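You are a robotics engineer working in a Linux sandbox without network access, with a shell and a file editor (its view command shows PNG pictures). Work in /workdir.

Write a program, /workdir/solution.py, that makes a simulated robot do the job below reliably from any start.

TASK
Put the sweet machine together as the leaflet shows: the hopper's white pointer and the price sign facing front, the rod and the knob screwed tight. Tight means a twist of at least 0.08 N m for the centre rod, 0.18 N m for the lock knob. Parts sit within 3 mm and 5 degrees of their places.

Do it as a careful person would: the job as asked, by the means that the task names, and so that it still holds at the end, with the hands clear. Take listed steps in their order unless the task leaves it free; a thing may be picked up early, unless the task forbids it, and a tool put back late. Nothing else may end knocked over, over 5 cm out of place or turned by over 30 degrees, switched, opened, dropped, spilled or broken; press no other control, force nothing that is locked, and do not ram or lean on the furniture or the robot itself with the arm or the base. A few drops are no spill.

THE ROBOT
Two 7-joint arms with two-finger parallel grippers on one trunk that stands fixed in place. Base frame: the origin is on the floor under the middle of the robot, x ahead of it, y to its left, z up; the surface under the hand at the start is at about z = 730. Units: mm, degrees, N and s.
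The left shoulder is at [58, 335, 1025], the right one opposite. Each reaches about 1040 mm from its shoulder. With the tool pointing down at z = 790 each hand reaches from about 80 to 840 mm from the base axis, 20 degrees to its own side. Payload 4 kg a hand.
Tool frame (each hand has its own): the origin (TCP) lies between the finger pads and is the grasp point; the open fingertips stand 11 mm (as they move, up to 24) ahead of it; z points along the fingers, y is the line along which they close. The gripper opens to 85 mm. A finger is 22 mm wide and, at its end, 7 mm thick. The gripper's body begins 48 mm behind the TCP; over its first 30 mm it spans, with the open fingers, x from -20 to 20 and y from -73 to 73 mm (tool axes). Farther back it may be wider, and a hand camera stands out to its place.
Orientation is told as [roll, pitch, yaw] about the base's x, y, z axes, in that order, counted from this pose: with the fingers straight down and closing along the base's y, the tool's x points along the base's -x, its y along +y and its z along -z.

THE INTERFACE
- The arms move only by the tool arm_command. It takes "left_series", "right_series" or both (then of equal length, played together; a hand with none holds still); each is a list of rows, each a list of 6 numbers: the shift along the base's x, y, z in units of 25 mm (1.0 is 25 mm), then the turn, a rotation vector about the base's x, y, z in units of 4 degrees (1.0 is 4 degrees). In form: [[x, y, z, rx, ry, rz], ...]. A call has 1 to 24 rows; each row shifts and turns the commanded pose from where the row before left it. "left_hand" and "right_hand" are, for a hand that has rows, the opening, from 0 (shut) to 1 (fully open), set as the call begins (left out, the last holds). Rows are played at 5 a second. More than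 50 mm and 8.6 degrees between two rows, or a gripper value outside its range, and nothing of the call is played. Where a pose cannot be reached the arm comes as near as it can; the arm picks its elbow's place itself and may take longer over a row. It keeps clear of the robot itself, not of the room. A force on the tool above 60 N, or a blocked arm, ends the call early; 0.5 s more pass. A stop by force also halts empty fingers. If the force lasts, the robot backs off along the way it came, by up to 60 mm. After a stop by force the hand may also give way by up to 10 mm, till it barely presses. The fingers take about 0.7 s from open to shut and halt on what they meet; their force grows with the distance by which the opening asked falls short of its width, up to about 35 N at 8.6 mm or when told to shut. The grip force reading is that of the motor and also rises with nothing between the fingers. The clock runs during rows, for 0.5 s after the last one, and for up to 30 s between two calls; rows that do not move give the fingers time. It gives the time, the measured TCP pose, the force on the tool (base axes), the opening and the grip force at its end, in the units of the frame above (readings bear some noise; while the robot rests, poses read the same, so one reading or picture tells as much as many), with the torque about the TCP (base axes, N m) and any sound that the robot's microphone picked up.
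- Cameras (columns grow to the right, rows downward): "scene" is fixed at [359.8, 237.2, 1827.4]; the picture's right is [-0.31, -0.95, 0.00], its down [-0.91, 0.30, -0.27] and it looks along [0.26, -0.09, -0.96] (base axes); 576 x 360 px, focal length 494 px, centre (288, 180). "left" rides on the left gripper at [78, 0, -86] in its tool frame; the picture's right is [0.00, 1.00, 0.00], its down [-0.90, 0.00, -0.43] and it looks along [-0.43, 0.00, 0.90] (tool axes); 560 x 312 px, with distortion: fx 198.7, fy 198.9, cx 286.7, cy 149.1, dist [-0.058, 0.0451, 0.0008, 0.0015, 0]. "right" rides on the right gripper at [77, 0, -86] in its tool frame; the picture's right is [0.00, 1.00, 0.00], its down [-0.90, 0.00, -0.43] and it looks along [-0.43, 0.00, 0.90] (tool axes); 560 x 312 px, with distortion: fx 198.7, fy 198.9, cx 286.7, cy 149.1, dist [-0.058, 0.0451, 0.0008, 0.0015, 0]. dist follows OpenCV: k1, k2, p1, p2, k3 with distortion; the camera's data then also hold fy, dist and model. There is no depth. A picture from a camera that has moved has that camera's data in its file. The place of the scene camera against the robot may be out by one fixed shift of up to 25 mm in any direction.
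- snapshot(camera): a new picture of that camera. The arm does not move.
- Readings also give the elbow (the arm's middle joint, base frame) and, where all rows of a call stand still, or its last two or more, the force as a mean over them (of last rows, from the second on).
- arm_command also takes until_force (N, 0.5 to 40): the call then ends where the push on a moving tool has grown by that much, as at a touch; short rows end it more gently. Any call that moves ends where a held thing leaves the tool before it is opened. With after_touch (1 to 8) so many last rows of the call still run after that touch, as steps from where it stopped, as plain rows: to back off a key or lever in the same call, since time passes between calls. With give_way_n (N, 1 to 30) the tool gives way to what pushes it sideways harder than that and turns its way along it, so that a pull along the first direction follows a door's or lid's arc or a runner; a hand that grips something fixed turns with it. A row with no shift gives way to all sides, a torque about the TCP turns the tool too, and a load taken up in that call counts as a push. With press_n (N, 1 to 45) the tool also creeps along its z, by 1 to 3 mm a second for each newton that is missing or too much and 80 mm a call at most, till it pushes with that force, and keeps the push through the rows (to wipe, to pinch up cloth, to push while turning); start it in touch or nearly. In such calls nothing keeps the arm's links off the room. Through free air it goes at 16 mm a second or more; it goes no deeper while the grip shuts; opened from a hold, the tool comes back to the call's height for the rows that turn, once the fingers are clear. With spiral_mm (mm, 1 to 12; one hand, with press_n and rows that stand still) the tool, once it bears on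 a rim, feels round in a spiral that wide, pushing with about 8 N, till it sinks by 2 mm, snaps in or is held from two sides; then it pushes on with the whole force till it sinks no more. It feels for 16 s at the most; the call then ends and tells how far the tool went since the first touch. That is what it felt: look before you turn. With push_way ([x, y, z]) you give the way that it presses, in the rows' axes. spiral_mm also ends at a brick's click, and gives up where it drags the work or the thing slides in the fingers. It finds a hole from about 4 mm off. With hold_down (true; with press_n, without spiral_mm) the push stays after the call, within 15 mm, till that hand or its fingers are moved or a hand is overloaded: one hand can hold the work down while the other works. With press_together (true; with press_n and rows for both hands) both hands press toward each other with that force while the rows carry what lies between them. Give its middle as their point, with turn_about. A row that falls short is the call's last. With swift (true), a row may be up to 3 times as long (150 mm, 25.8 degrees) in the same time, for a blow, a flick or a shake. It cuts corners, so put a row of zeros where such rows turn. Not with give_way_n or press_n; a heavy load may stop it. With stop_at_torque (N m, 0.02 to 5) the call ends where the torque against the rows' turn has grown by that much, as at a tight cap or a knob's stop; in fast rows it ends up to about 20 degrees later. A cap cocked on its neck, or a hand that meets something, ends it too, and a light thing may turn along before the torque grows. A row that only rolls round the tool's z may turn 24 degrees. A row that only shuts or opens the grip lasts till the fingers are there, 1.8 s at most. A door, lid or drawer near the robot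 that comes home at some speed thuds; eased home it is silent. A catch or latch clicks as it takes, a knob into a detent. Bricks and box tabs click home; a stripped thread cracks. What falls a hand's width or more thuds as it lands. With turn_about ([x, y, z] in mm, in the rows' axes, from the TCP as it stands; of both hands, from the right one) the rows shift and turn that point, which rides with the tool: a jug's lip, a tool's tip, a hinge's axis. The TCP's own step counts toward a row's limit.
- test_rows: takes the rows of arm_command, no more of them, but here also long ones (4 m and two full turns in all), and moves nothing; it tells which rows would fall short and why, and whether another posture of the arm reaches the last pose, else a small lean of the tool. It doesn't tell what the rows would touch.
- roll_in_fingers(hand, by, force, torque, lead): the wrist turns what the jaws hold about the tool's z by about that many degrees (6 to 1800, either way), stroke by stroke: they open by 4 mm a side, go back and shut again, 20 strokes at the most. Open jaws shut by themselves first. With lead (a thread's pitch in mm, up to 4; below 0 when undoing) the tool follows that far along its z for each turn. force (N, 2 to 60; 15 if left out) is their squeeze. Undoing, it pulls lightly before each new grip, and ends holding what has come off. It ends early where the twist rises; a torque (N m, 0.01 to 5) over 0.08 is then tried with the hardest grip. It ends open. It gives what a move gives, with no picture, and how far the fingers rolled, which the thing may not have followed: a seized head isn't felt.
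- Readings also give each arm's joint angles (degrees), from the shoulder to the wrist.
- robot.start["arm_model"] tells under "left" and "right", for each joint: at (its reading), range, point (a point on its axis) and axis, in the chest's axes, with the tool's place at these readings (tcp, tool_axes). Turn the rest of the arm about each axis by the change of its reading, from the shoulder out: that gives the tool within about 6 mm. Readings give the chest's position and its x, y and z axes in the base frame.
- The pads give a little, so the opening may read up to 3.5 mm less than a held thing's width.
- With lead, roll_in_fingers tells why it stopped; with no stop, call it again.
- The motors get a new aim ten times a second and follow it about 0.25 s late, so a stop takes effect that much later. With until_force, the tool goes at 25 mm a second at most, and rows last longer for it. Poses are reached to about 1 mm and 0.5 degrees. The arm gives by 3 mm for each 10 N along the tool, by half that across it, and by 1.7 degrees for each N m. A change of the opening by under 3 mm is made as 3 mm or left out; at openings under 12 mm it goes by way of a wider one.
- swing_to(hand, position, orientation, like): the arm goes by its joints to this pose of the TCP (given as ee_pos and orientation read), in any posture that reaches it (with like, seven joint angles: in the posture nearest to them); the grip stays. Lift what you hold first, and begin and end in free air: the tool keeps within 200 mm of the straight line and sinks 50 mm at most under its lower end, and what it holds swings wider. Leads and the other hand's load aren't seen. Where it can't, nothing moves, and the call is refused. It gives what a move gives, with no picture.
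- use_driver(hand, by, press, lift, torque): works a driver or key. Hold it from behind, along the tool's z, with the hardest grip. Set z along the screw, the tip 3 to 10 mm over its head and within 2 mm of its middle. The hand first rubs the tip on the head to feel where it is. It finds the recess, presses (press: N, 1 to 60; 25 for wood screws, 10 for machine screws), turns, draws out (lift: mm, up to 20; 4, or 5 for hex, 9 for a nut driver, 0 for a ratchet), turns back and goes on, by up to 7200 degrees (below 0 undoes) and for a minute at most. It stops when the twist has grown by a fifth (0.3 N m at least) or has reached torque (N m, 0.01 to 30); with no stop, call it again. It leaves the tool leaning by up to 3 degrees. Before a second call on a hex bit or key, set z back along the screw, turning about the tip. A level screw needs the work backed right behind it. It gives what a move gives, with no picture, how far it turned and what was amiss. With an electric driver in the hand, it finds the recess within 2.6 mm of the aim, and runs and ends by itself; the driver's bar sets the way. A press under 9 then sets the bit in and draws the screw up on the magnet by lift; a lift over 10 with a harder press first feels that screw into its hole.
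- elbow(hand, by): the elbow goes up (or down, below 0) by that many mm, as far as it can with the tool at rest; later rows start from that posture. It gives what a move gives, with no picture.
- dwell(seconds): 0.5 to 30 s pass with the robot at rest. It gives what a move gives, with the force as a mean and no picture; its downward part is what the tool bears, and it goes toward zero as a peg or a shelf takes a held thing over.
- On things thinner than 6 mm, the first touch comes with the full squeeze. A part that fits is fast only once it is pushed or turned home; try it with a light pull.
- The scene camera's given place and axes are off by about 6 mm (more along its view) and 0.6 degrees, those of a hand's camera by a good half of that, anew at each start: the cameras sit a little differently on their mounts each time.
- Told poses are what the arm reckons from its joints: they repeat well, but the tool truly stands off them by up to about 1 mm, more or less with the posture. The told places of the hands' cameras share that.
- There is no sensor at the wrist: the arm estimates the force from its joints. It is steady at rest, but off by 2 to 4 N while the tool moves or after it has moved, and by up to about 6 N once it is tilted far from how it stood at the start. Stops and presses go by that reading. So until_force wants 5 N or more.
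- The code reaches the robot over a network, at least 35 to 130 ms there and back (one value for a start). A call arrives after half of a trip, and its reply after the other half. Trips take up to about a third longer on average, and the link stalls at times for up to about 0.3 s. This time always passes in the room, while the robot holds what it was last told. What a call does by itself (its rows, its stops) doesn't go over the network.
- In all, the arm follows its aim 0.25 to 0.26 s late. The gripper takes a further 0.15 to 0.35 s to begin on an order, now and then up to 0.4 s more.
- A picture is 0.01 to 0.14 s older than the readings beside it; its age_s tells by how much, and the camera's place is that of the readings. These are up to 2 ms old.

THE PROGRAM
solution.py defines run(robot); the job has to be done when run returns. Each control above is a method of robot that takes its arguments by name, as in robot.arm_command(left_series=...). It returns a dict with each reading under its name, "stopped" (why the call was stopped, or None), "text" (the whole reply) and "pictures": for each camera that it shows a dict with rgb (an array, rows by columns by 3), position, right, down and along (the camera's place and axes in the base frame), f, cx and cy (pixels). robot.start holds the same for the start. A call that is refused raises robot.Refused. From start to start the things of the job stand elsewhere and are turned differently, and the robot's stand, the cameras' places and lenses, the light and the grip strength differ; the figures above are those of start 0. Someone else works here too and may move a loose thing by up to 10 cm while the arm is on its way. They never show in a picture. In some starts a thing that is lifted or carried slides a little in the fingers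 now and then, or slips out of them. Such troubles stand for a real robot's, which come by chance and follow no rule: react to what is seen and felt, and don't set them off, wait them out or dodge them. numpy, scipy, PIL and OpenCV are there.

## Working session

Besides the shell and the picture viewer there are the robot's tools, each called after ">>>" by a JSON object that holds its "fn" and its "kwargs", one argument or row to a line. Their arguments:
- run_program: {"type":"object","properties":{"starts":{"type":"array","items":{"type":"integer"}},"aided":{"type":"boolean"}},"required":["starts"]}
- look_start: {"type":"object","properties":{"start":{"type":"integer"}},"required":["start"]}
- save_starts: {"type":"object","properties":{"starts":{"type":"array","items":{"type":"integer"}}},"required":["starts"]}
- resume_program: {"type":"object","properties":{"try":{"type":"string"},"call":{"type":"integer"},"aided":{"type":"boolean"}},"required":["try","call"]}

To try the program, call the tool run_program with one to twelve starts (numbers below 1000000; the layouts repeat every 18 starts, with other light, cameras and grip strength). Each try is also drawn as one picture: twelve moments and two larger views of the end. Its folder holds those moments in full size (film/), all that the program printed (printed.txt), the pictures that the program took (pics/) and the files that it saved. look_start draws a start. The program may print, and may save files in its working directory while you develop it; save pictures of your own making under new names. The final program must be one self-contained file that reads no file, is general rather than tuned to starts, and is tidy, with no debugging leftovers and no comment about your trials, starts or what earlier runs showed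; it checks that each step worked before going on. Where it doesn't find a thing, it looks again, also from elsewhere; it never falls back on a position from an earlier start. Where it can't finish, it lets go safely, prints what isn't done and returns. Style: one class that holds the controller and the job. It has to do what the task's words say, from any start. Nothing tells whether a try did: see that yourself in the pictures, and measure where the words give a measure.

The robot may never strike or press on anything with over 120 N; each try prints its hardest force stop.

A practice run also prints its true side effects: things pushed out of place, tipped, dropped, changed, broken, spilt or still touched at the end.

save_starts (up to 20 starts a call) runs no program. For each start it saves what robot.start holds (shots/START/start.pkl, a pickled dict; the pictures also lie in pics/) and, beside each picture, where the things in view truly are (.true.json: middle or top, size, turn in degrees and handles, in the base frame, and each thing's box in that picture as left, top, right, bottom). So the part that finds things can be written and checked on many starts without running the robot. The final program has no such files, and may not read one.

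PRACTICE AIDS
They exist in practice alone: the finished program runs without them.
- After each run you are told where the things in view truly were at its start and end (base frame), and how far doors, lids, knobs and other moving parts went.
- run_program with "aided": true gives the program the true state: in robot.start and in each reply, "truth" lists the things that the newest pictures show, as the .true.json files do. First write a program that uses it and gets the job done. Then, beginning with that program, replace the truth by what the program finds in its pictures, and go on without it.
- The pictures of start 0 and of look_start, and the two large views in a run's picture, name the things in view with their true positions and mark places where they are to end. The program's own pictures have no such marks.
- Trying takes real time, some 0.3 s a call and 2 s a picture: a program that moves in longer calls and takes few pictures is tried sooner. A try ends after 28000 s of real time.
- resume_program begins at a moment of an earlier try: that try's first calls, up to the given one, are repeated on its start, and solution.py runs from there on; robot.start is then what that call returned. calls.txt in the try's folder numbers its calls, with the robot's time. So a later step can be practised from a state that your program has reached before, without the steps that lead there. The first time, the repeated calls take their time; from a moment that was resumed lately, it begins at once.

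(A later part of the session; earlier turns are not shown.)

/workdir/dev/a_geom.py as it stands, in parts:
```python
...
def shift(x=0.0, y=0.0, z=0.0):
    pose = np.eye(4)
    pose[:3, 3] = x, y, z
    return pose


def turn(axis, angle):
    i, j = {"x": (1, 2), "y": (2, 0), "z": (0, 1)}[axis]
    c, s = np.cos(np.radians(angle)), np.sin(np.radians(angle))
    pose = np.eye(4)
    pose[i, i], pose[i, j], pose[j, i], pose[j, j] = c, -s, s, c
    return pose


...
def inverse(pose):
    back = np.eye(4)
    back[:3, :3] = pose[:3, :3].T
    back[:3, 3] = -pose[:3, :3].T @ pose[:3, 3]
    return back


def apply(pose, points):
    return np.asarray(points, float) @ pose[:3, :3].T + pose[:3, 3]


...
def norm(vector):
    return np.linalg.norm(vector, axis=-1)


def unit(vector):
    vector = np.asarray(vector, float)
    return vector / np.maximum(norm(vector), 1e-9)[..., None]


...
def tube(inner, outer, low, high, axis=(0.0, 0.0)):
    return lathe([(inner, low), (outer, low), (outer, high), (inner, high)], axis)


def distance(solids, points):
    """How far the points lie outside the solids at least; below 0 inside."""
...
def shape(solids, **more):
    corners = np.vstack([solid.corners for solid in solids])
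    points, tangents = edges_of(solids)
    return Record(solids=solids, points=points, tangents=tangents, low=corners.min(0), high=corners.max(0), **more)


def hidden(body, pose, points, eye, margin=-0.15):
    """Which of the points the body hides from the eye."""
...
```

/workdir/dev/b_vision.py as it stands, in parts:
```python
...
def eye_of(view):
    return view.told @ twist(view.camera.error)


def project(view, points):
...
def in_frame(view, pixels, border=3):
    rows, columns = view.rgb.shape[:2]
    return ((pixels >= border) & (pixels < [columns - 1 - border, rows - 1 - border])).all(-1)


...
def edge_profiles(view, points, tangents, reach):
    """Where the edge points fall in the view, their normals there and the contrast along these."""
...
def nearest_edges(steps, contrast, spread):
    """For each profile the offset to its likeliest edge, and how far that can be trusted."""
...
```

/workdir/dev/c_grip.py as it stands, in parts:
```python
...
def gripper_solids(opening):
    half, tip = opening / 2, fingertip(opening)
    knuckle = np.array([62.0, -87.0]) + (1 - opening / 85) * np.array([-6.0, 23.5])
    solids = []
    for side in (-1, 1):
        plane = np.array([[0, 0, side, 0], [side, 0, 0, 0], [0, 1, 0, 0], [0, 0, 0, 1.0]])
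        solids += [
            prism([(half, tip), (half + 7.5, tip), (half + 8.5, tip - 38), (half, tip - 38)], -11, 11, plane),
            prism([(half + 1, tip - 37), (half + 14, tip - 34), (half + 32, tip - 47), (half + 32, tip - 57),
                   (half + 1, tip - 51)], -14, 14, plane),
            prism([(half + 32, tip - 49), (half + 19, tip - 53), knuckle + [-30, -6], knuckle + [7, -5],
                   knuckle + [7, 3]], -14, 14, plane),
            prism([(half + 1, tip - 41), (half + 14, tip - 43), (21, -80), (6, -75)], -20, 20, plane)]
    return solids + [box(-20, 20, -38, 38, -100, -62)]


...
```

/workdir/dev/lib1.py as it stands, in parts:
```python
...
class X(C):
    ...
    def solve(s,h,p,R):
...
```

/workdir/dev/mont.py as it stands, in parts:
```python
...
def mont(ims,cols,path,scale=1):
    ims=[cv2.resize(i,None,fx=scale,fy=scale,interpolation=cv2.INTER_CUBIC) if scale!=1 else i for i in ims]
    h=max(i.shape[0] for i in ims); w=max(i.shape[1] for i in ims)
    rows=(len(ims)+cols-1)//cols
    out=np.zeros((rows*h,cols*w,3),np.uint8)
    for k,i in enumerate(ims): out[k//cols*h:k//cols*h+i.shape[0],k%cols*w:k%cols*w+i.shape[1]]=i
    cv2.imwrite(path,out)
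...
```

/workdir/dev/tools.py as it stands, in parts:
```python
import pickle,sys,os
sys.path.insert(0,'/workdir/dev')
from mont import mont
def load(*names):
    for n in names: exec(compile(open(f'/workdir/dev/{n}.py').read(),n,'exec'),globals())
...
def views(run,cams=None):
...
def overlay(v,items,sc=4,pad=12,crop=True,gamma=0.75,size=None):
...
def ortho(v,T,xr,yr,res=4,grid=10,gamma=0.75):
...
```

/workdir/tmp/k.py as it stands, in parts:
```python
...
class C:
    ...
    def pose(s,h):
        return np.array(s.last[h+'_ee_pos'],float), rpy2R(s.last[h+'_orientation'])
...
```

View /workdir/tmp/a.png

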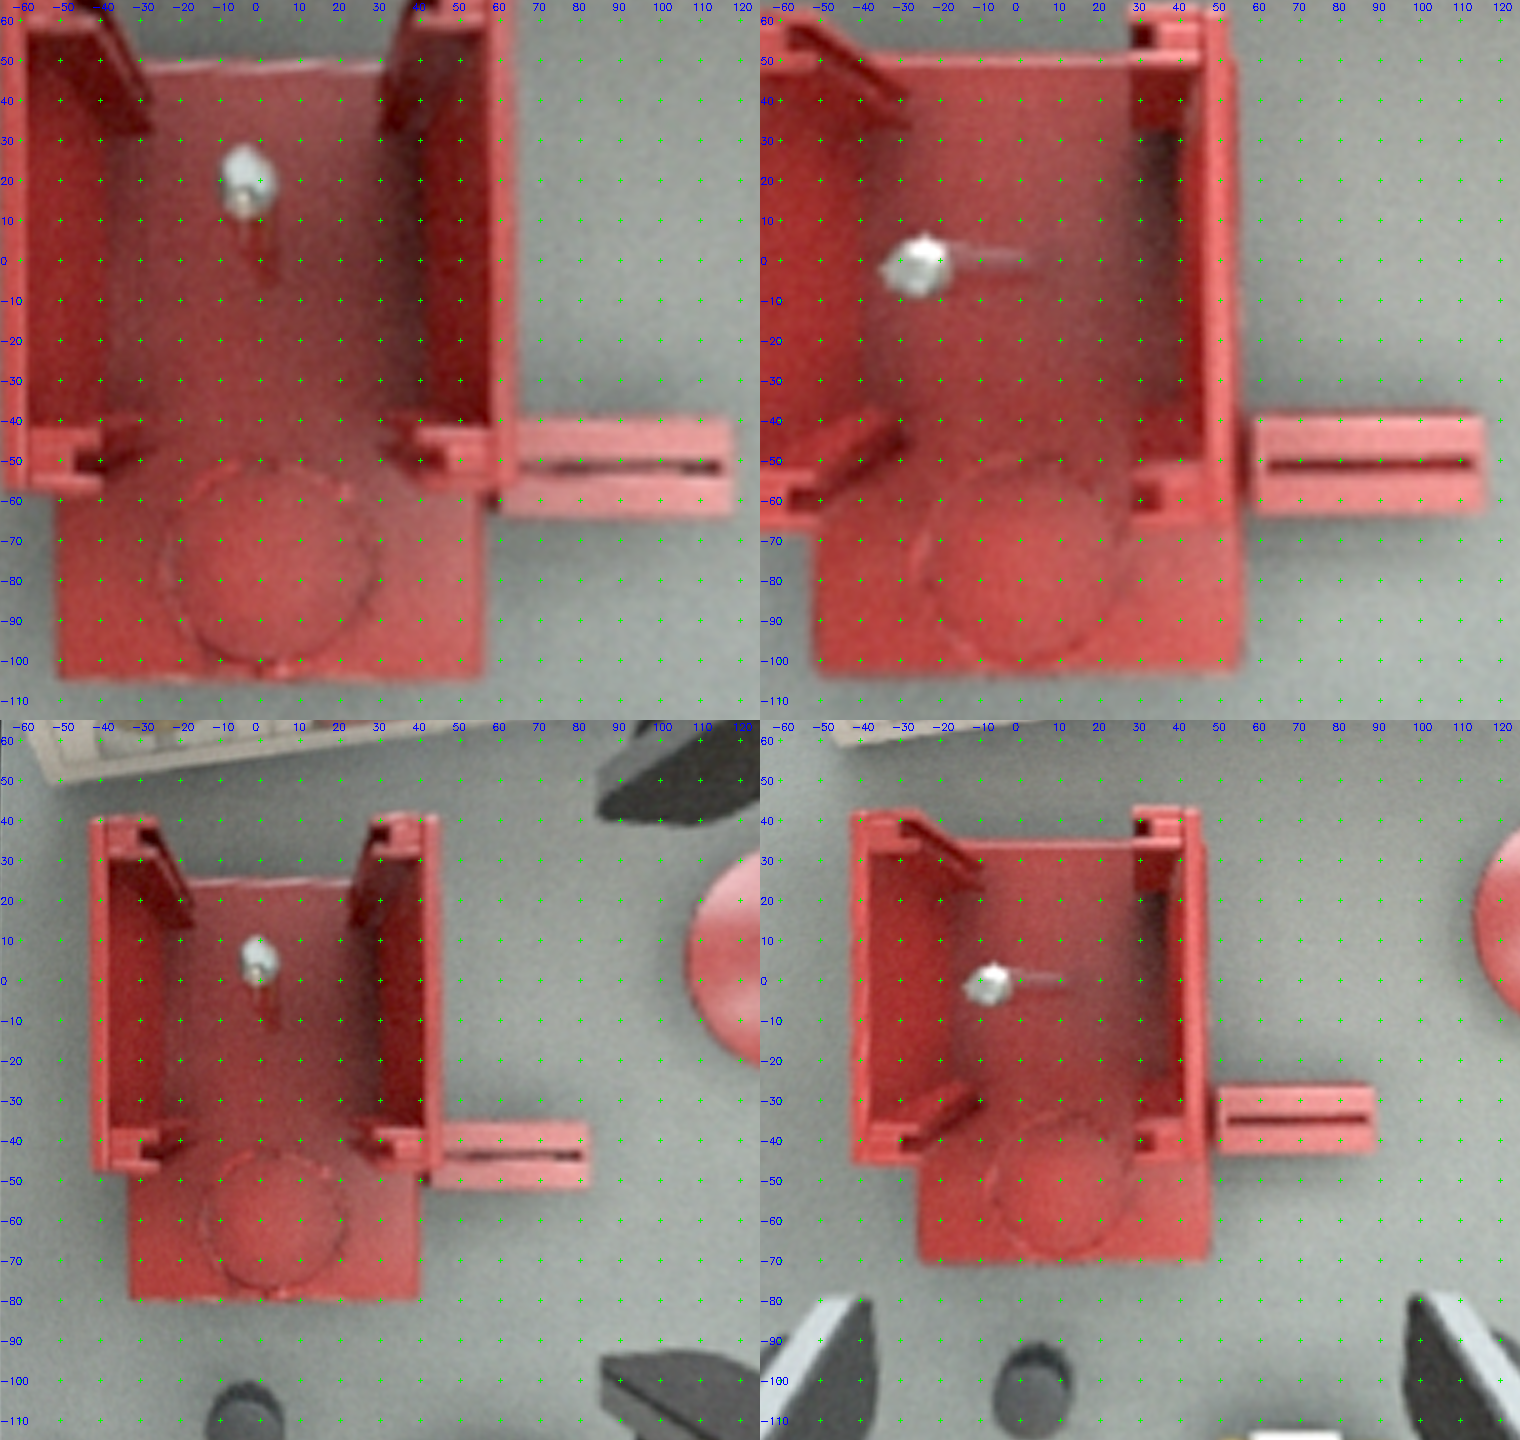

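```bash
cd /workdir; cat > dev/shapefit.py <<'E'
import sys; sys.path.insert(0,'/workdir/dev'); import tools; tools.load('c_grip'); from tools import *
def raw(solids,nom,eye,sp=1.5):
    P=[];T=[];S=[]
    for s,n in zip(solids,nom):
        if s.axis is None:
            for (a,b),(a0,b0) in zip(s.lines,n.lines):
                c=max(1,round(norm(b0-a0)/sp)); P.append(a+np.outer((np.arange(c)+.5)/c,b-a)); T.append(np.tile(unit(b-a),(c,1))); S.append(np.zeros(c,bool))
        else:
            for (r,z),(r0,_) in zip(s.outline,n.outline):
                if r0<=0: continue
                an=np.linspace(0,2*np.pi,max(12,round(2*np.pi*r0/sp)),endpoint=False); c,q=np.cos(an),np.sin(an)
                P.append(np.c_[s.axis[0]+r*c,s.axis[1]+r*q,z+0*c]); T.append(np.c_[-q,c,0*c]); S.append(np.zeros(len(c),bool))
            off=eye[:2]-n.axis
            for a,b,a0,b0,nr in zip(s.outline,np.roll(s.outline,-1,0),n.outline,np.roll(n.outline,-1,0),n.sides):
                if nr[0]<0.3: continue
                co=(a0[0]-nr[1]/nr[0]*(eye[2]-a0[1]))/norm(off)
                if abs(co)>0.95: continue
                c=max(1,round(norm(b0-a0)/sp)); pr=a+np.outer((np.arange(c)+.5)/c,b-a)
                for sd in(-1,1):
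                    an=np.arctan2(off[1],off[0])+sd*np.arccos(co); o=np.array([np.cos(an),np.sin(an)])
                    P.append(np.c_[s.axis+np.outer(pr[:,0],o),pr[:,1]]); T.append(np.tile(unit(np.r_[(b-a)[0]*o,(b-a)[1]]),(c,1))); S.append(np.ones(c,bool))
    return np.vstack(P),np.vstack(T),np.concatenate(S)
def outer(solids,P,T):
    ac=unit(np.cross(T,np.where(np.abs(T[:,2:])>0.9,[1.0,0,0],UP))); an=np.radians(np.arange(16)*22.5+11)[:,None,None]
    return (distance(solids,P+0.3*(np.cos(an)*ac+np.sin(an)*np.cross(T,ac)))<0).sum(0)<=6
def body_of(solids,glassy=False):
    c=np.vstack([s.corners for s in solids]); return Record(solids=solids,low=c.min(0),high=c.max(0),glassy=glassy)
def shapefit(items,par,free,cams,spreads=(4,3,3,2,2,1.5,1.2,1,1,.8,.8,.8),camfree=True,show=True,fpri=0.01):
    """items: (views, solidsfn(p), posefn(p), glassy). par: dict; free: name->sigma"""
    names=list(free); cn=list(cams) if camfree else []
    sig=np.r_[[free[n] for n in names],np.tile([4,4,4,.5,.5,.5,fpri],len(cn))]
    x0=np.r_[[par[n] for n in names],np.zeros(7*len(cn))]
    x=np.concatenate([[par[n] for n in names]]+[cams[c].error for c in cn])
    def setx(x):
        p=Record(**{**par,**dict(zip(names,x))})
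        for i,c in enumerate(cn): cams[c].error=x[len(names)+7*i:len(names)+7*i+7]
        return p
    for spread in spreads:
        H=np.diag(sig**-2.); g=-(x-x0)/sig**2; stat=[]
        for V,sf,pf,gl in items:
            p=setx(x); nom=sf(p); pose=pf(p); body=body_of(nom); data=[]
            for v in V:
                eye=eye_of(v)[:3,3]; le=apply(inverse(pose),eye)
                P,T,S=raw(nom,nom,le); W=apply(pose,P); TW=T@pose[:3,:3].T
                k=np.flatnonzero((outer(nom,P,T)|S)&in_frame(v,project(v,W))&(np.abs((unit(W-eye)*TW).sum(1))<.96))
                if not gl: k=k[~hidden(body,pose,W[k],eye)]
                if v.gripper is not None and len(k): k=k[~hidden(v.gripper,v.tool,W[k],eye,1.5)]
                if len(k)<3: continue
                px,nr,st,co,ln=edge_profiles(v,W[k],TW[k],np.ceil(2.5*spread)); off,tr=nearest_edges(st,co,spread)
                data.append((v,le,k,px,nr,off,tr*np.minimum(ln,1),P[k]))
            J=np.zeros((len(x),sum(len(d[2]) for d in data)))
            for j in range(len(x)):
                d=np.zeros(len(x)); d[j]=0.02; p=setx(x+d); so=sf(p); po=pf(p)
                same=all(np.array_equal(a.corners,b.corners) and (a.axis is None or np.array_equal(a.outline,b.outline)) for a,b in zip(so,nom))
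                if same and np.array_equal(po,pose) and j<len(names): continue
                J[j]=np.concatenate([((project(v,apply(po,P if same else raw(so,nom,le)[0][k]))-px)*nr).sum(1)/0.02 for v,le,k,px,nr,off,w,P in data])
            off=np.concatenate([d[5] for d in data]); w=np.concatenate([d[6] for d in data])
            H+=(J*w)@J.T; g+=(J*w)@off; stat.append((round(w.mean(),2),round(float(np.sqrt((w*off**2).sum()/w.sum())),2)))
        x=x+np.linalg.solve(H,g)*1.3
    setx(x); sd=np.sqrt(np.diag(np.linalg.inv(H)))
    par.update({n:float(v) for n,v in zip(names,x)})
    if show:
        print(' '.join(f'{n}={v:.2f}'+(f'±{s:.1f}' if s>.15 else '') for n,v,s in zip(names,x,sd))); print([(float(a),b) for a,b in stat])
        for c in cn: print(c,np.round(cams[c].error,2))
    return Record(**par)
def show(items,par,path,cols=4,size=420,pick=None):
    ims=[]; p=Record(**par)
    for V,sf,pf,gl in items:
        b=shape(sf(p),glassy=gl)
        for v in (V if pick is None else [V[i] for i in pick if i<len(V)]): ims.append(overlay(v,[(b,pf(p),())],size=size,pad=6))
    mont(ims,cols,path)
def base_solids(p):
    s=[box(-p.fx,p.fx,p.fy0,p.fy1,0,p.fz),tube(0,p.pr,p.fz,p.pz),tube(0,p.tr,p.pz,p.tz),tube(p.dr0,p.dr1,p.fz,p.dz,(0,p.dy)),
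       box(p.hx0,p.hx1,p.hy0,p.sy0,0,p.hz),box(p.hx0,p.hx1,p.sy1,p.hy1,0,p.hz),box(p.hx0,p.sx0,p.sy0,p.sy1,0,p.hz),box(p.sx1,p.hx1,p.sy0,p.sy1,0,p.hz)]
    for g in(-1,1):
        s.append(box(g*p.wx0,g*p.wx1,p.a0,p.b3,p.fz,p.wz))
        for y0,y1,y2,y3 in((p.a0,p.a1,p.a2,p.a3),(p.b0,p.b1,p.b2,p.b3)):
            s+=[box(g*p.cx,g*p.wx0,y0,y1,p.fz,p.wz),box(g*p.cx,g*p.wx0,y2,y3,p.fz,p.wz),box(g*p.gx,g*p.wx0,y1,y2,p.fz,p.wz)]
    return s
BASE=dict(fx=55,fy0=-107,fy1=55,fz=12,pr=4,pz=140,tr=3,tz=150,dr0=25,dr1=27,dz=14,dy=-77,hx0=57,hx1=117,hy0=-62,hy1=-38,sy0=-52,sy1=-48,sx0=61,sx1=113,hz=18,
  wx0=41,wx1=46,wz=95,a0=-46,a1=-43,a2=-39,a3=-36,b0=36,b1=39,b2=43,b3=46,cx=28,gx=33)
def cbox_solids(p):
    return [box(-p.w,p.w,-p.t,p.t,0,p.h),box(-p.bw,p.bw,-p.bd,-p.bd+p.bt,0,p.bh),box(-p.bw,-p.bw+p.bt,-p.bd,-p.t,0,p.bh),box(p.bw-p.bt,p.bw,-p.bd,-p.t,0,p.bh)]
E
cat > tmp/g.py <<'E'
import sys; sys.path.insert(0,'dev'); from shapefit import *
V,cams=views('006_start4'); cams={'right':cams['right']}
t=V[26].truth['sweet machine base']
T=shift(t['centre'][0],t['centre'][1],730)@turn('z',t['yaw'])@shift(-31,26)
par=dict(BASE,x=0,y=0,z=0,a=0)
items=[(V[26:36],base_solids,lambda p:T@shift(p.x,p.y,p.z)@turn('z',p.a),False)]
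shapefit(items,par,dict(x=3,y=3,a=2),cams,(6,5,4,3,3,2,2))
shapefit(items,par,dict(x=3,y=3,z=2,a=2,**{k:3 for k in BASE if k not in('fy1',)}),cams)
show(items,par,'tmp/a.png',3,560,[0,2,3,4,5,6])
pickle.dump(par,open('tmp/base4.pkl','wb'))
E
time python3 tmp/g.py
```

```text
x=1.23 y=-0.85 a=-0.03
[(0.31, 0.77)]
right [ 0.82  3.93 -9.74  0.4   0.05  0.32 -0.  ]
x=0.01 y=-0.27±0.2 z=0.09±0.2 a=0.24 fx=57.50±0.2 fy0=-109.51±0.4 fz=7.61±0.2 pr=4.08 pz=142.06±0.5 tr=2.67 tz=153.97±0.5 dr0=27.60 dr1=27.61 dz=13.00±0.2 dy=-78.36±0.3 hx0=60.36±0.2 hx1=120.59±0.4 hy0=-64.56±0.3 hy1=-39.32±0.2 sy0=-53.71±0.2 sy1=-49.93±0.2 sx0=60.42±0.5 sx1=117.95±0.6 hz=18.37±0.2 wx0=42.98 wx1=43.03 wz=95.59±0.3 a0=-48.84±0.2 a1=-40.10±0.2 a2=-40.08±0.2 a3=-36.62±0.2 b0=37.38 b1=37.40 b2=41.47±0.2 b3=47.87±0.2 cx=30.16 gx=34.38±0.2
[(0.19, 0.47)]
right [ 1.000e-02  4.380e+00 -1.681e+01  2.600e-01  3.000e-01  1.400e-01
 -0.000e+00]
real	0m30.599s
user	0m38.771s
sys	0m3.375s
```

View /workdir/tmp/a.png

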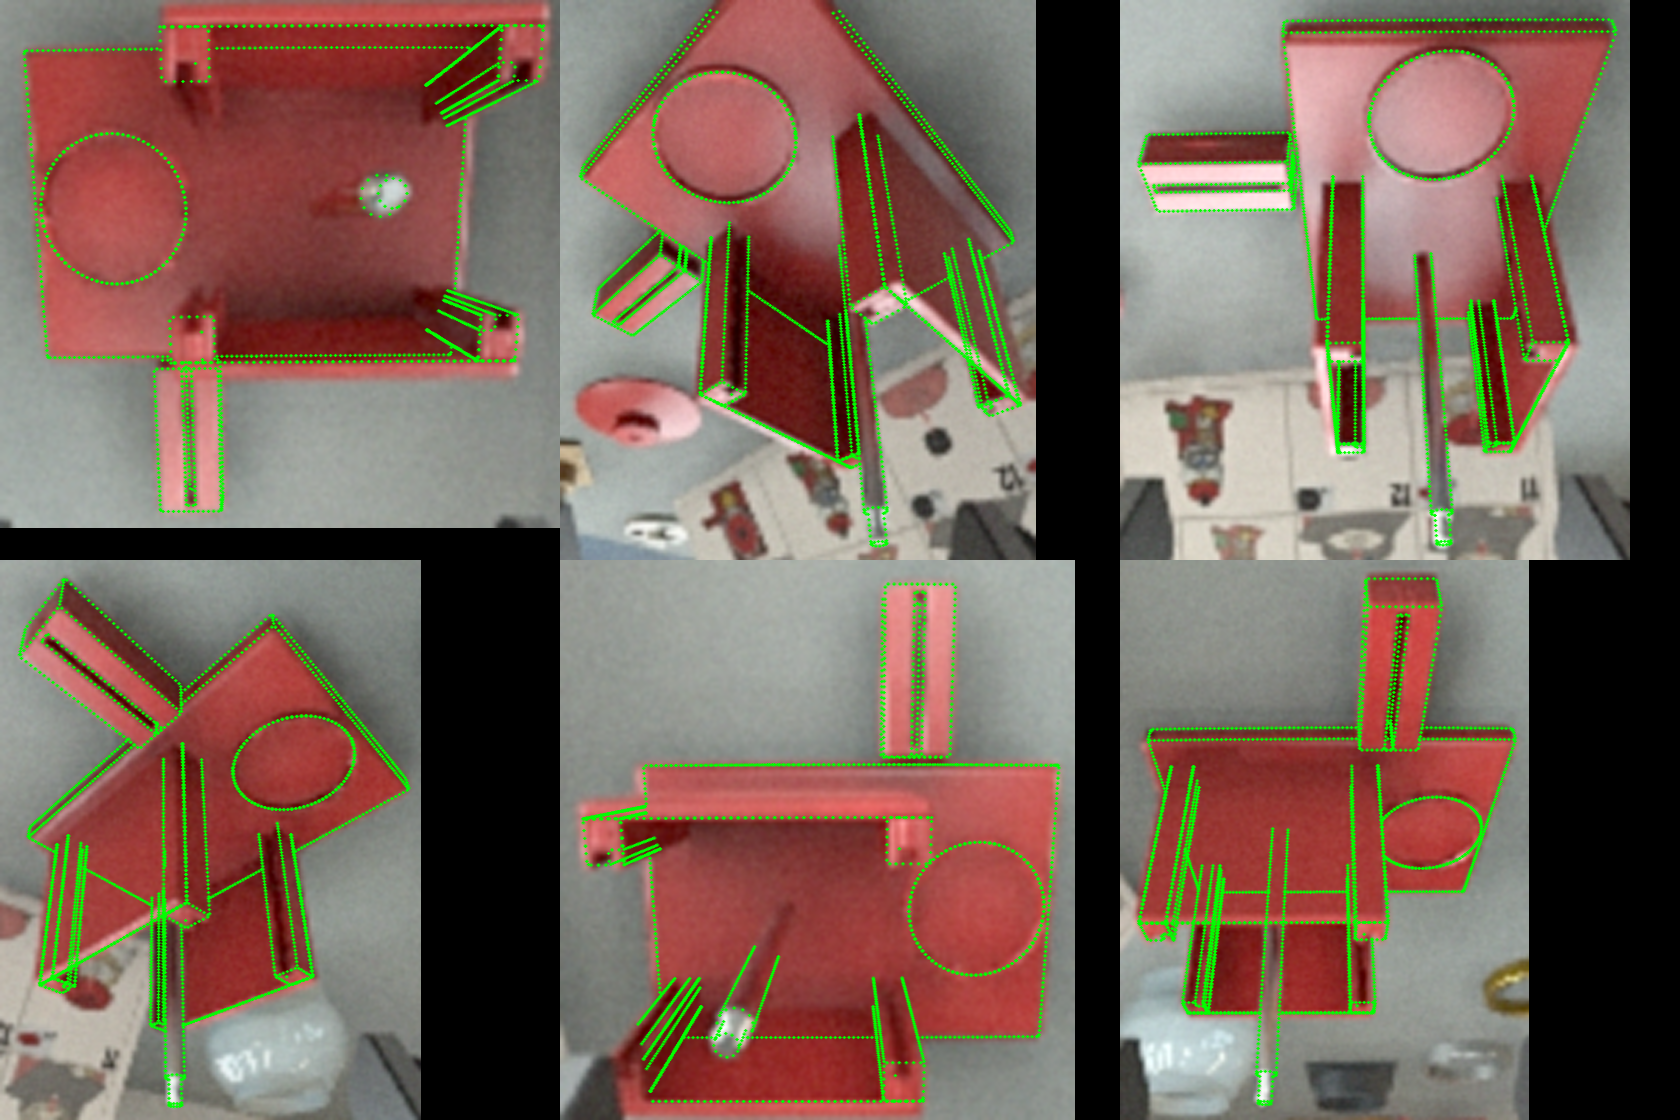

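```bash
cd /workdir; cat > tmp/g2.py <<'E'
import sys; sys.path.insert(0,'dev'); from shapefit import *
V,cams=views('007_start2'); cams.pop('scene')
TR={}
for v in V: TR.update(v.truth)
par={}; free={}
def pf(n,k,extra=np.eye(4),dz=True):
    t=TR[n]; T=shift(t['centre'][0],t['centre'][1],730)@turn('z',t['yaw'])
    for a in 'xya': par[k+a]=0; free[k+a]=0.5
    return lambda p:T@shift(getattr(p,k+'x'),getattr(p,k+'y'),0)@turn('z',getattr(p,k+'a'))@extra
def near(n,lim,mx=14):
    c=np.array(TR[n]['centre']); L=[v for v in V[:82] if norm(v.told[:3,3]-c)<lim and in_frame(v,project(v,c),30) and apply(inverse(v.told),c)[2]>50 and unit(v.told[:3,3]-c)[2]>0.5]
    return L[::max(1,len(L)//mx)]
par.update(r1=37.5,wz=10,hub=10,bore=4.5,hr=23,hs=8.5,dr=20,cw=32.5,ch=21,ct=17,lr=43)
def wheel(p): return [tube(p.bore,36,0,p.wz),tube(p.bore,p.hub,p.wz,22)]
items=[(near('small ring',330),lambda p:[tube(p.r1,44,0,14)],pf('small ring','s'),False),
(near('dosing wheel',330),wheel,pf('dosing wheel','w'),False),
(near('catch dish',330),lambda p:[tube(p.dr,24,0,14)],pf('catch dish','d'),False),
(near('coin plate',330),lambda p:[box(-p.cw,p.cw,-p.ch,p.ch,p.ct-3,p.ct)],pf('coin plate','c'),False),
(near('price sign',250),lambda p:[box(-25,25,-1.5,1.5,20,69)],pf('price sign','p'),False),
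(near('coin box',330),lambda p:[box(-32.5,32.5,13.5,16.5,0,81)],pf('coin box','b'),False),
]
print([len(i[0]) for i in items])
shapefit(items,par,free,cams,(7,6,5,4,3,3,2,2,1.5),fpri=0.01)
shapefit(items,par,dict(free,r1=2,wz=2,hub=2,bore=1,dr=2),cams,(2,2,1.5,1.5,1,1,.8,.8),fpri=0.01)
shapefit(items,par,dict(free,r1=2,wz=2,hub=2,bore=1,dr=2),cams,(2,2,1.5,1.5,1,1,.8,.8),fpri=2)
show(items,par,'tmp/a.png',6,260,[0,2,4,6])
pickle.dump({k:c.error for k,c in cams.items()},open('tmp/cams2.pkl','wb'))
E
export OMP_NUM_THREADS=1 OPENBLAS_NUM_THREADS=1; time python3 tmp/g2.py
```

```text
[7, 14, 6, 10, 16, 5]
sx=-1.10 sy=-0.32 sa=0.00±0.5 wx=0.06 wy=-0.31 wa=-0.02±0.5 dx=0.98 dy=0.01 da=-0.00±0.5 cx=-0.44 cy=-0.65 ca=0.10 px=-0.83 py=0.34 pa=-0.13 bx=-0.42 by=-0.82 ba=0.00±0.2
[(0.46, 0.71), (0.4, 0.71), (0.57, 0.76), (0.58, 0.61), (0.48, 0.76), (0.34, 0.58)]
left [ 0.88 -1.44 -2.5  -0.2  -0.1  -0.15  0.  ]
right [ 0.39 -0.34 -4.47  0.04 -0.31  0.37 -0.  ]
sx=-1.06 sy=-0.42 sa=0.01±0.5 wx=0.07 wy=-0.23 wa=-0.03±0.5 dx=1.05 dy=0.23 da=-0.00±0.5 cx=-0.58 cy=-0.62 ca=-0.02 px=-0.77 py=0.44 pa=-0.08 bx=-0.43 by=-0.90 ba=-0.15±0.2 r1=38.21 wz=10.74 hub=11.11 bore=4.19 dr=20.81
[(0.4, 0.48), (0.37, 0.48), (0.56, 0.47), (0.46, 0.52), (0.36, 0.55), (0.3, 0.41)]
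left [ 0.85 -1.09 -3.15 -0.08 -0.11 -0.17  0.  ]
right [ 0.54 -0.4  -4.76 -0.02 -0.37  0.36 -0.  ]
sx=-1.07 sy=-0.42 sa=0.01±0.5 wx=0.08 wy=-0.22 wa=-0.04±0.5 dx=1.05 dy=0.24 da=-0.00±0.5 cx=-0.58 cy=-0.59 ca=-0.04 px=-0.78 py=0.44 pa=-0.07 bx=-0.44 by=-0.84 ba=-0.15±0.2 r1=38.22 wz=10.73 hub=11.11 bore=4.19 dr=20.81
[(0.4, 0.47), (0.37, 0.48), (0.56, 0.47), (0.46, 0.52), (0.36, 0.55), (0.3, 0.43)]
left [ 0.76 -1.   -4.12 -0.05 -0.08 -0.16  0.64]
right [ 0.55 -0.37 -4.68 -0.01 -0.38  0.36 -0.06]
real	0m6.044s
user	0m5.695s
sys	0m0.324s
```

View /workdir/tmp/a.png

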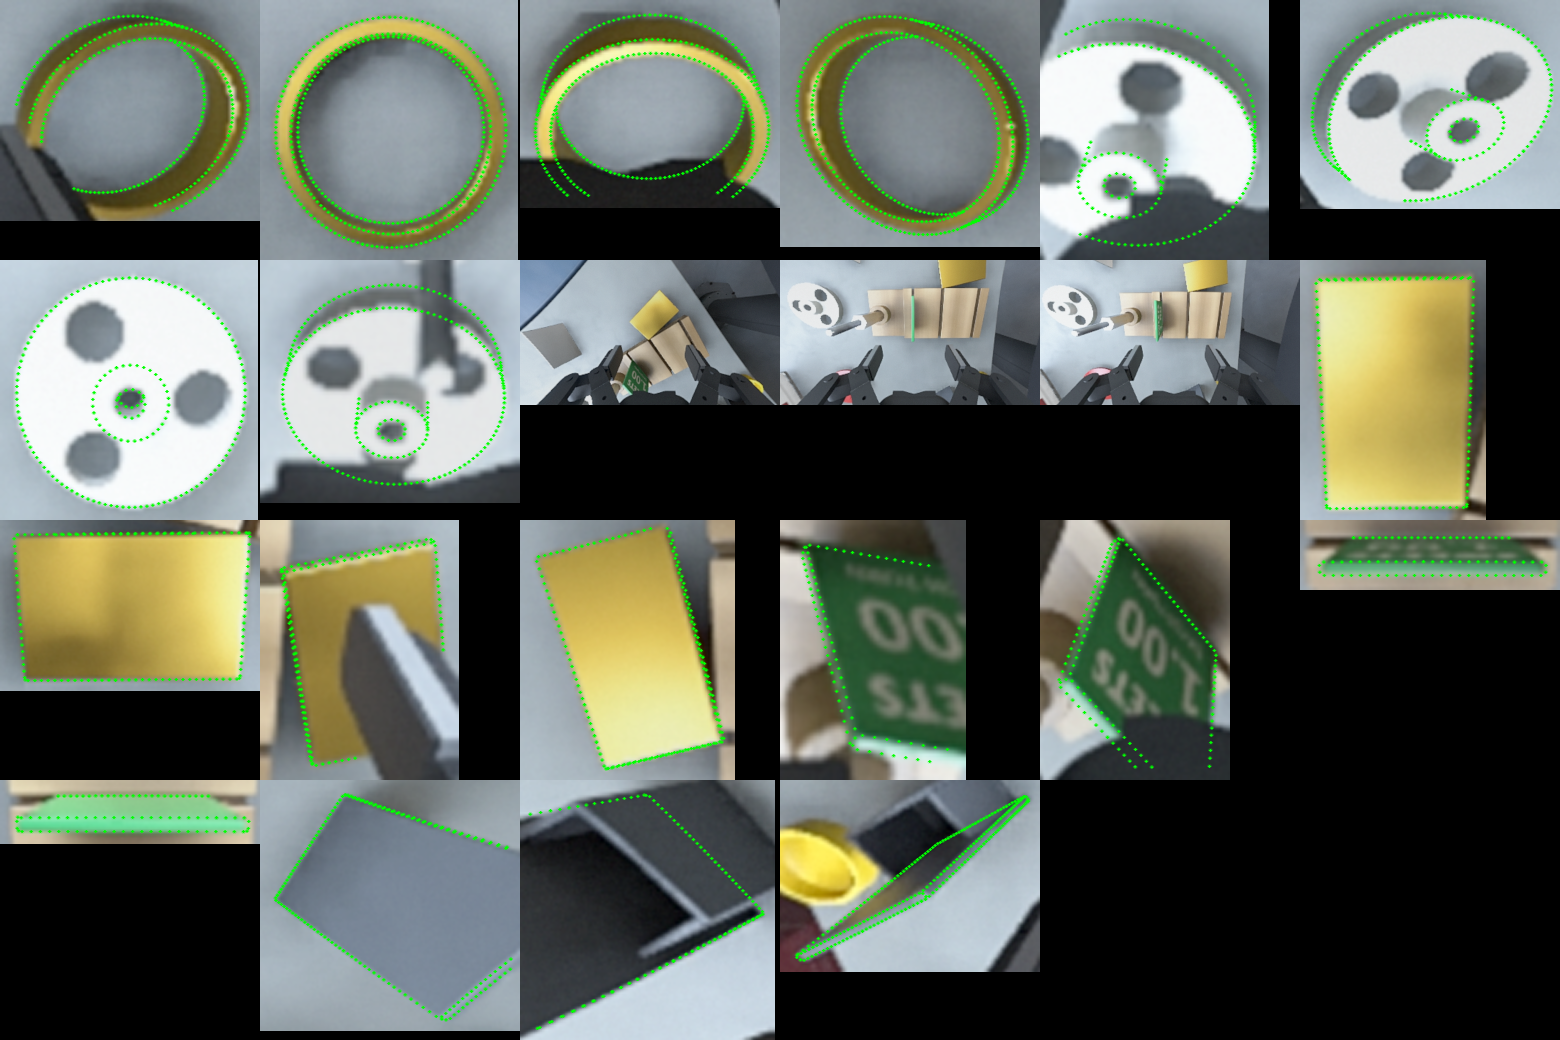

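```bash
cd /workdir; export OMP_NUM_THREADS=1 OPENBLAS_NUM_THREADS=1
sed -i 's/return solids + \[box(-20, 20, -38, 38, -100, -62)\]/return solids + [box(-20, 20, -22, 22, -100, -60), box(-30, 30, -38, 38, -100, -74)]/' dev/c_grip.py
cat > tmp/g3.py <<'E'
import sys; sys.path.insert(0,'dev'); from shapefit import *
V,cams=views('007_start2'); cams.pop('scene')
for k,e in pickle.load(open('tmp/cams2.pkl','rb')).items(): cams[k].error=e
cams['left'].error=np.array([0.85,-1.09,-3.15,-0.08,-0.11,-0.17,0]); cams['right'].error=np.array([0.54,-0.4,-4.76,-0.02,-0.37,0.36,0])
W,c4=views('006_start4'); cams['r4']=c4['right']
def TB(v):
    t=v.truth['sweet machine base']; return shift(t['centre'][0],t['centre'][1],730)@turn('z',t['yaw'])@shift(-31,26)
T2,T4=TB(V[70]),TB(W[26])
t=W[0].truth['chute plate']; TC=shift(t['centre'][0],t['centre'][1],730)@turn('z',t['yaw'])
t=W[20].truth['coin box']; TX=shift(t['centre'][0],t['centre'][1],730)@turn('z',t['yaw'])
par=dict(w=32.5,t=1.5,h=81,bw=25,bd=31.5,bt=2.5,bh=38,x=0,y=0,a=0,x2=0,y2=0,a2=0,sw=13,s0=0,s1=16,st=2,sh=26,cw=32.5,ch=19,ct=3)
def chute(p): return [box(-p.cw,p.cw,-p.ch,p.ch,0,p.ct),box(-p.sw,p.sw,p.s0,p.s0+p.st,p.ct,p.sh),box(-p.sw,p.sw,p.s1-p.st,p.s1,p.ct,p.sh),box(-p.sw,-p.sw+p.st,p.s0,p.s1,p.ct,p.sh),box(p.sw-p.st,p.sw,p.s0,p.s1,p.ct,p.sh)]
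items=[(W[17:26],cbox_solids,lambda p:TX@shift(p.x,p.y+15)@turn('z',p.a),False),(W[:11],chute,lambda p:TC@shift(p.x2,p.y2)@turn('z',p.a2+180),False)]
fr=dict(x=1,y=1,a=1,x2=1,y2=1,a2=1)
shapefit(items,par,fr,{'r4':cams['r4']},(6,5,4,3,3,2))
shapefit(items,par,dict(fr,bw=2,bd=1,bh=3,sw=2,s0=2,s1=2),{'r4':cams['r4']},(3,3,2,2,1.5,1,1))
shapefit(items,par,dict(fr,bw=2,bd=1,bh=3,sw=2,s0=2,s1=2,t=1,bt=1,st=1,ct=1,sh=1,w=.5,cw=.5,ch=.5),{'r4':cams['r4']},(1,1,1,.8,.8,.6,.6))
show(items,par,'tmp/a.png',5,300,[0,1,2,5,6])
pickle.dump({k:c.error for k,c in cams.items()},open('tmp/cams.pkl','wb'))
ims=[]
for i,(cx,cy) in [(68,(-37,-41)),(69,(-37,-41)),(71,(-37,-41)),(73,(37,-41)),(75,(37,-41)),(74,(37,-41)),(79,(37,41)),(81,(37,41))]:
    ims.append(ortho(V[i],T2@shift(z=96),(cx-16,cx+16),(cy-16,cy+16),12,5))
mont(ims,4,'tmp/b.png')
E
time python3 tmp/g3.py
```

```text
x=0.72 y=-0.54 a=-0.93 x2=0.14 y2=0.20 a2=-0.30
[(0.5, 0.88), (0.38, 0.99)]
r4 [ 0.5   2.87 -8.6   0.14  0.03  0.57  0.  ]
x=0.71 y=-0.82 a=-0.54 x2=0.14 y2=0.04 a2=-0.31 bw=25.93 bd=30.49 bh=39.78 sw=11.65 s0=-2.35 s1=17.52
[(0.46, 0.5), (0.31, 0.57)]
r4 [ 0.38  2.77 -7.94  0.1   0.14  0.45  0.  ]
x=0.70 y=-0.75 a=-0.43 x2=0.11 y2=0.07 a2=-0.31 bw=26.27 bd=30.87 bh=39.79 sw=11.46 s0=-2.38 s1=17.68 t=1.51 bt=2.96 st=2.32 ct=3.27 sh=25.86 w=32.85 cw=32.66 ch=19.33
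[(0.4, 0.37), (0.26, 0.4)]
r4 [ 0.47  2.64 -8.75 -0.    0.1   0.42 -0.  ]
real	0m4.579s
user	0m4.209s
sys	0m0.364s
```

View /workdir/tmp/a.png

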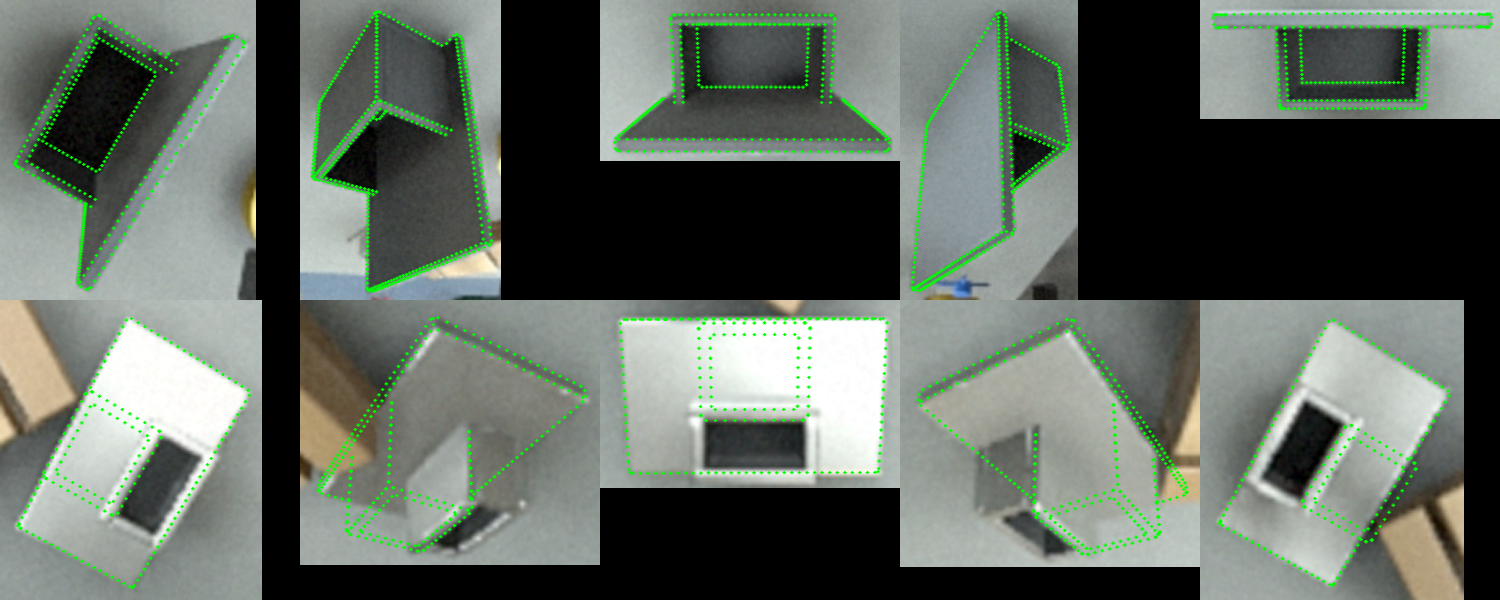

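View /workdir/tmp/b.png

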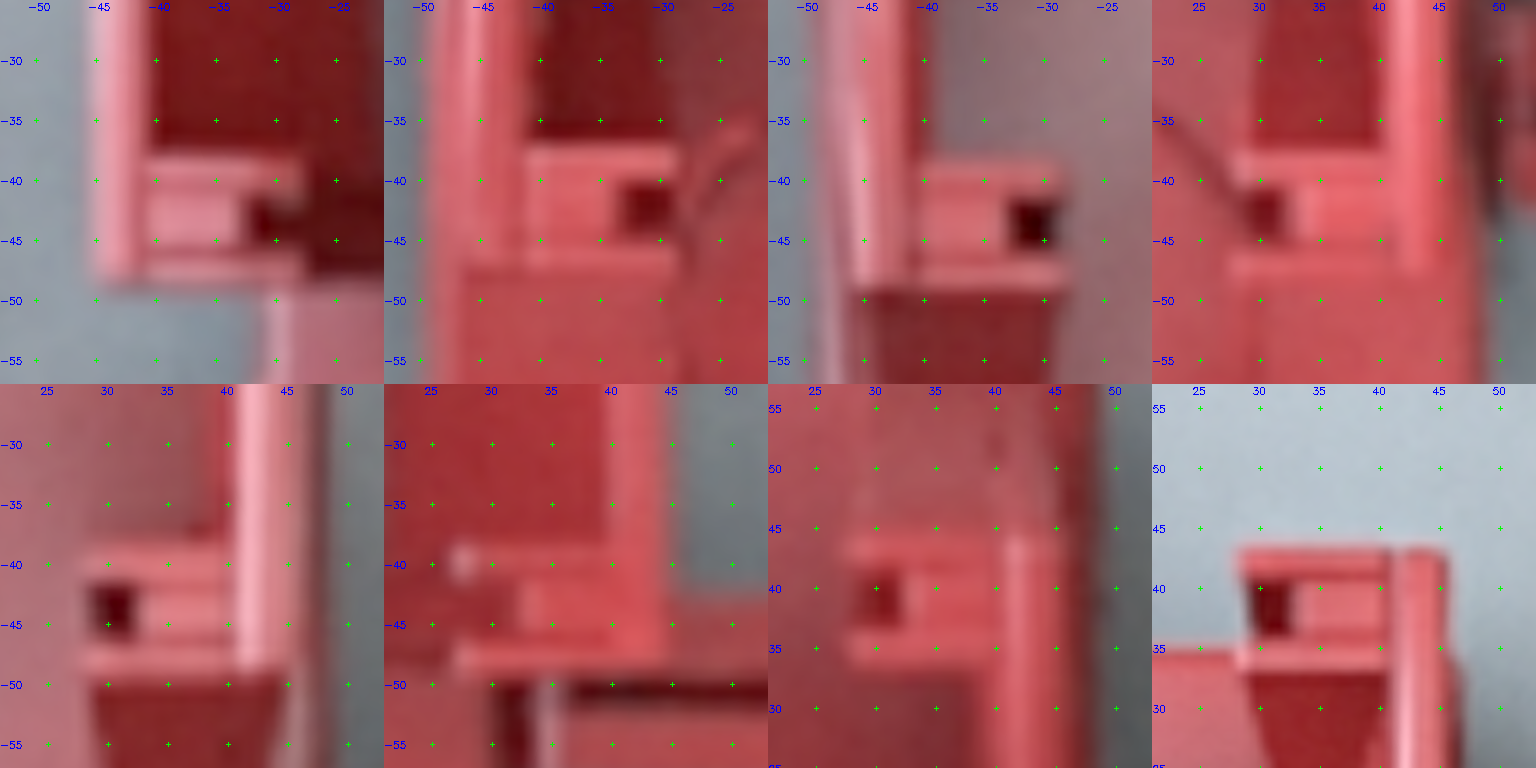

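```bash
cd /workdir; export OMP_NUM_THREADS=1 OPENBLAS_NUM_THREADS=1
cat > tmp/h.py <<'E'
import sys; sys.path.insert(0,'dev'); from shapefit import *
V,cams=views('007_start2'); cams.pop('scene')
W,c4=views('006_start4'); cams['r4']=c4['right']
for k,e in pickle.load(open('tmp/cams.pkl','rb')).items(): cams[k].error=e
TR={}; TW={}
for v in V: TR.update(v.truth)
for v in W[:5]: TW.update(v.truth)
def P(t): return shift(t['centre'][0],t['centre'][1],730)@turn('z',t['yaw'])
def tagged(V,k): return [v for v in V if v.tag.startswith(k)]
def near(n,lim,mx=14,mn=0.3):
    c=np.array(TR[n]['centre']); L=[v for v in V[:82] if norm(v.told[:3,3]-c)<lim and in_frame(v,project(v,c),40) and project(v,c)[1]<190 and apply(inverse(v.told),c)[2]>50 and unit(v.told[:3,3]-c)[2]>mn]
    return L[::max(1,len(L)//mx)]
E
cat > tmp/g4.py <<'E'
exec(open('tmp/h.py').read())
T2,T4=P(TR['sweet machine base'])@shift(-31,24),P(TW['sweet machine base'])@shift(-31,24)
par=dict(BASE,x=0,y=0,a=0,x2=0,y2=0,a2=0)
par.update(fy0=-105,fy1=57,wz=94,a0=-46.2,a1=-43.2,a2=-38.8,a3=-35.8,b0=35.8,b1=38.8,b2=43.2,b3=46.2,hy0=-61,hy1=-37,sy0=-51,sy1=-47,dy=-75,gx=33.2)
items=[(W[26:36],base_solids,lambda p:T4@shift(p.x,p.y)@turn('z',p.a),False),(V[68:82],base_solids,lambda p:T2@shift(p.x2,p.y2)@turn('z',p.a2),False)]
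fr=dict(x=2,y=2,a=1,x2=2,y2=2,a2=1)
shapefit(items,par,dict(fr,fy0=3,fy1=3,fz=2,dy=3,hx0=2,hx1=2,hy0=2,hy1=2,hz=2,wz=2,pz=3),cams,(3,3,2,2,1.5,1.5),camfree=False)
shapefit(items,par,dict(fr,**{k:1 for k in BASE}),{k:cams[k] for k in('left','r4')},(1.2,1,1,.8,.8,.7,.7))
show(items,par,'tmp/a.png',4,410,[0,2,3,5])
E
time python3 tmp/g4.py
```

```text
x=1.53 y=0.70 a=-0.11 x2=-0.21 y2=-0.32 a2=-38.46 fy0=-104.52 fy1=53.65 fz=11.42 dy=-76.08 hx0=57.02 hx1=115.76 hy0=-61.48 hy1=-37.84 hz=20.35 wz=95.42 pz=139.88±0.2
[(0.29, 0.61), (0.08, 1.01)]
x=1.32 y=0.77 a=0.26 x2=-0.22 y2=-0.22 a2=-38.47 fx=55.13 fy0=-104.81 fy1=52.49 fz=10.47±0.2 pr=3.97 pz=139.27±0.2 tr=2.54 tz=150.03±0.2 dr0=24.98 dr1=27.60 dz=13.31±0.2 dy=-76.36 hx0=58.05±0.2 hx1=116.00±0.2 hy0=-62.04 hy1=-37.95 sy0=-51.75 sy1=-48.16 sx0=61.60±0.5 sx1=113.35±0.4 hz=19.74±0.2 wx0=41.30 wx1=46.02 wz=94.52 a0=-46.29 a1=-43.23 a3=-35.15 b0=35.81 b1=39.40±0.2 b2=44.17±0.2 b3=45.39 cx=28.85 gx=33.06
[(0.23, 0.43), (0.05, 0.58)]
left [ 0.95 -1.44 -2.56 -0.16 -0.16  0.02  0.  ]
r4 [ 0.25  3.37 -7.94  0.37  0.23  0.19 -0.  ]
real	0m46.628s
user	0m46.303s
sys	0m0.304s
```

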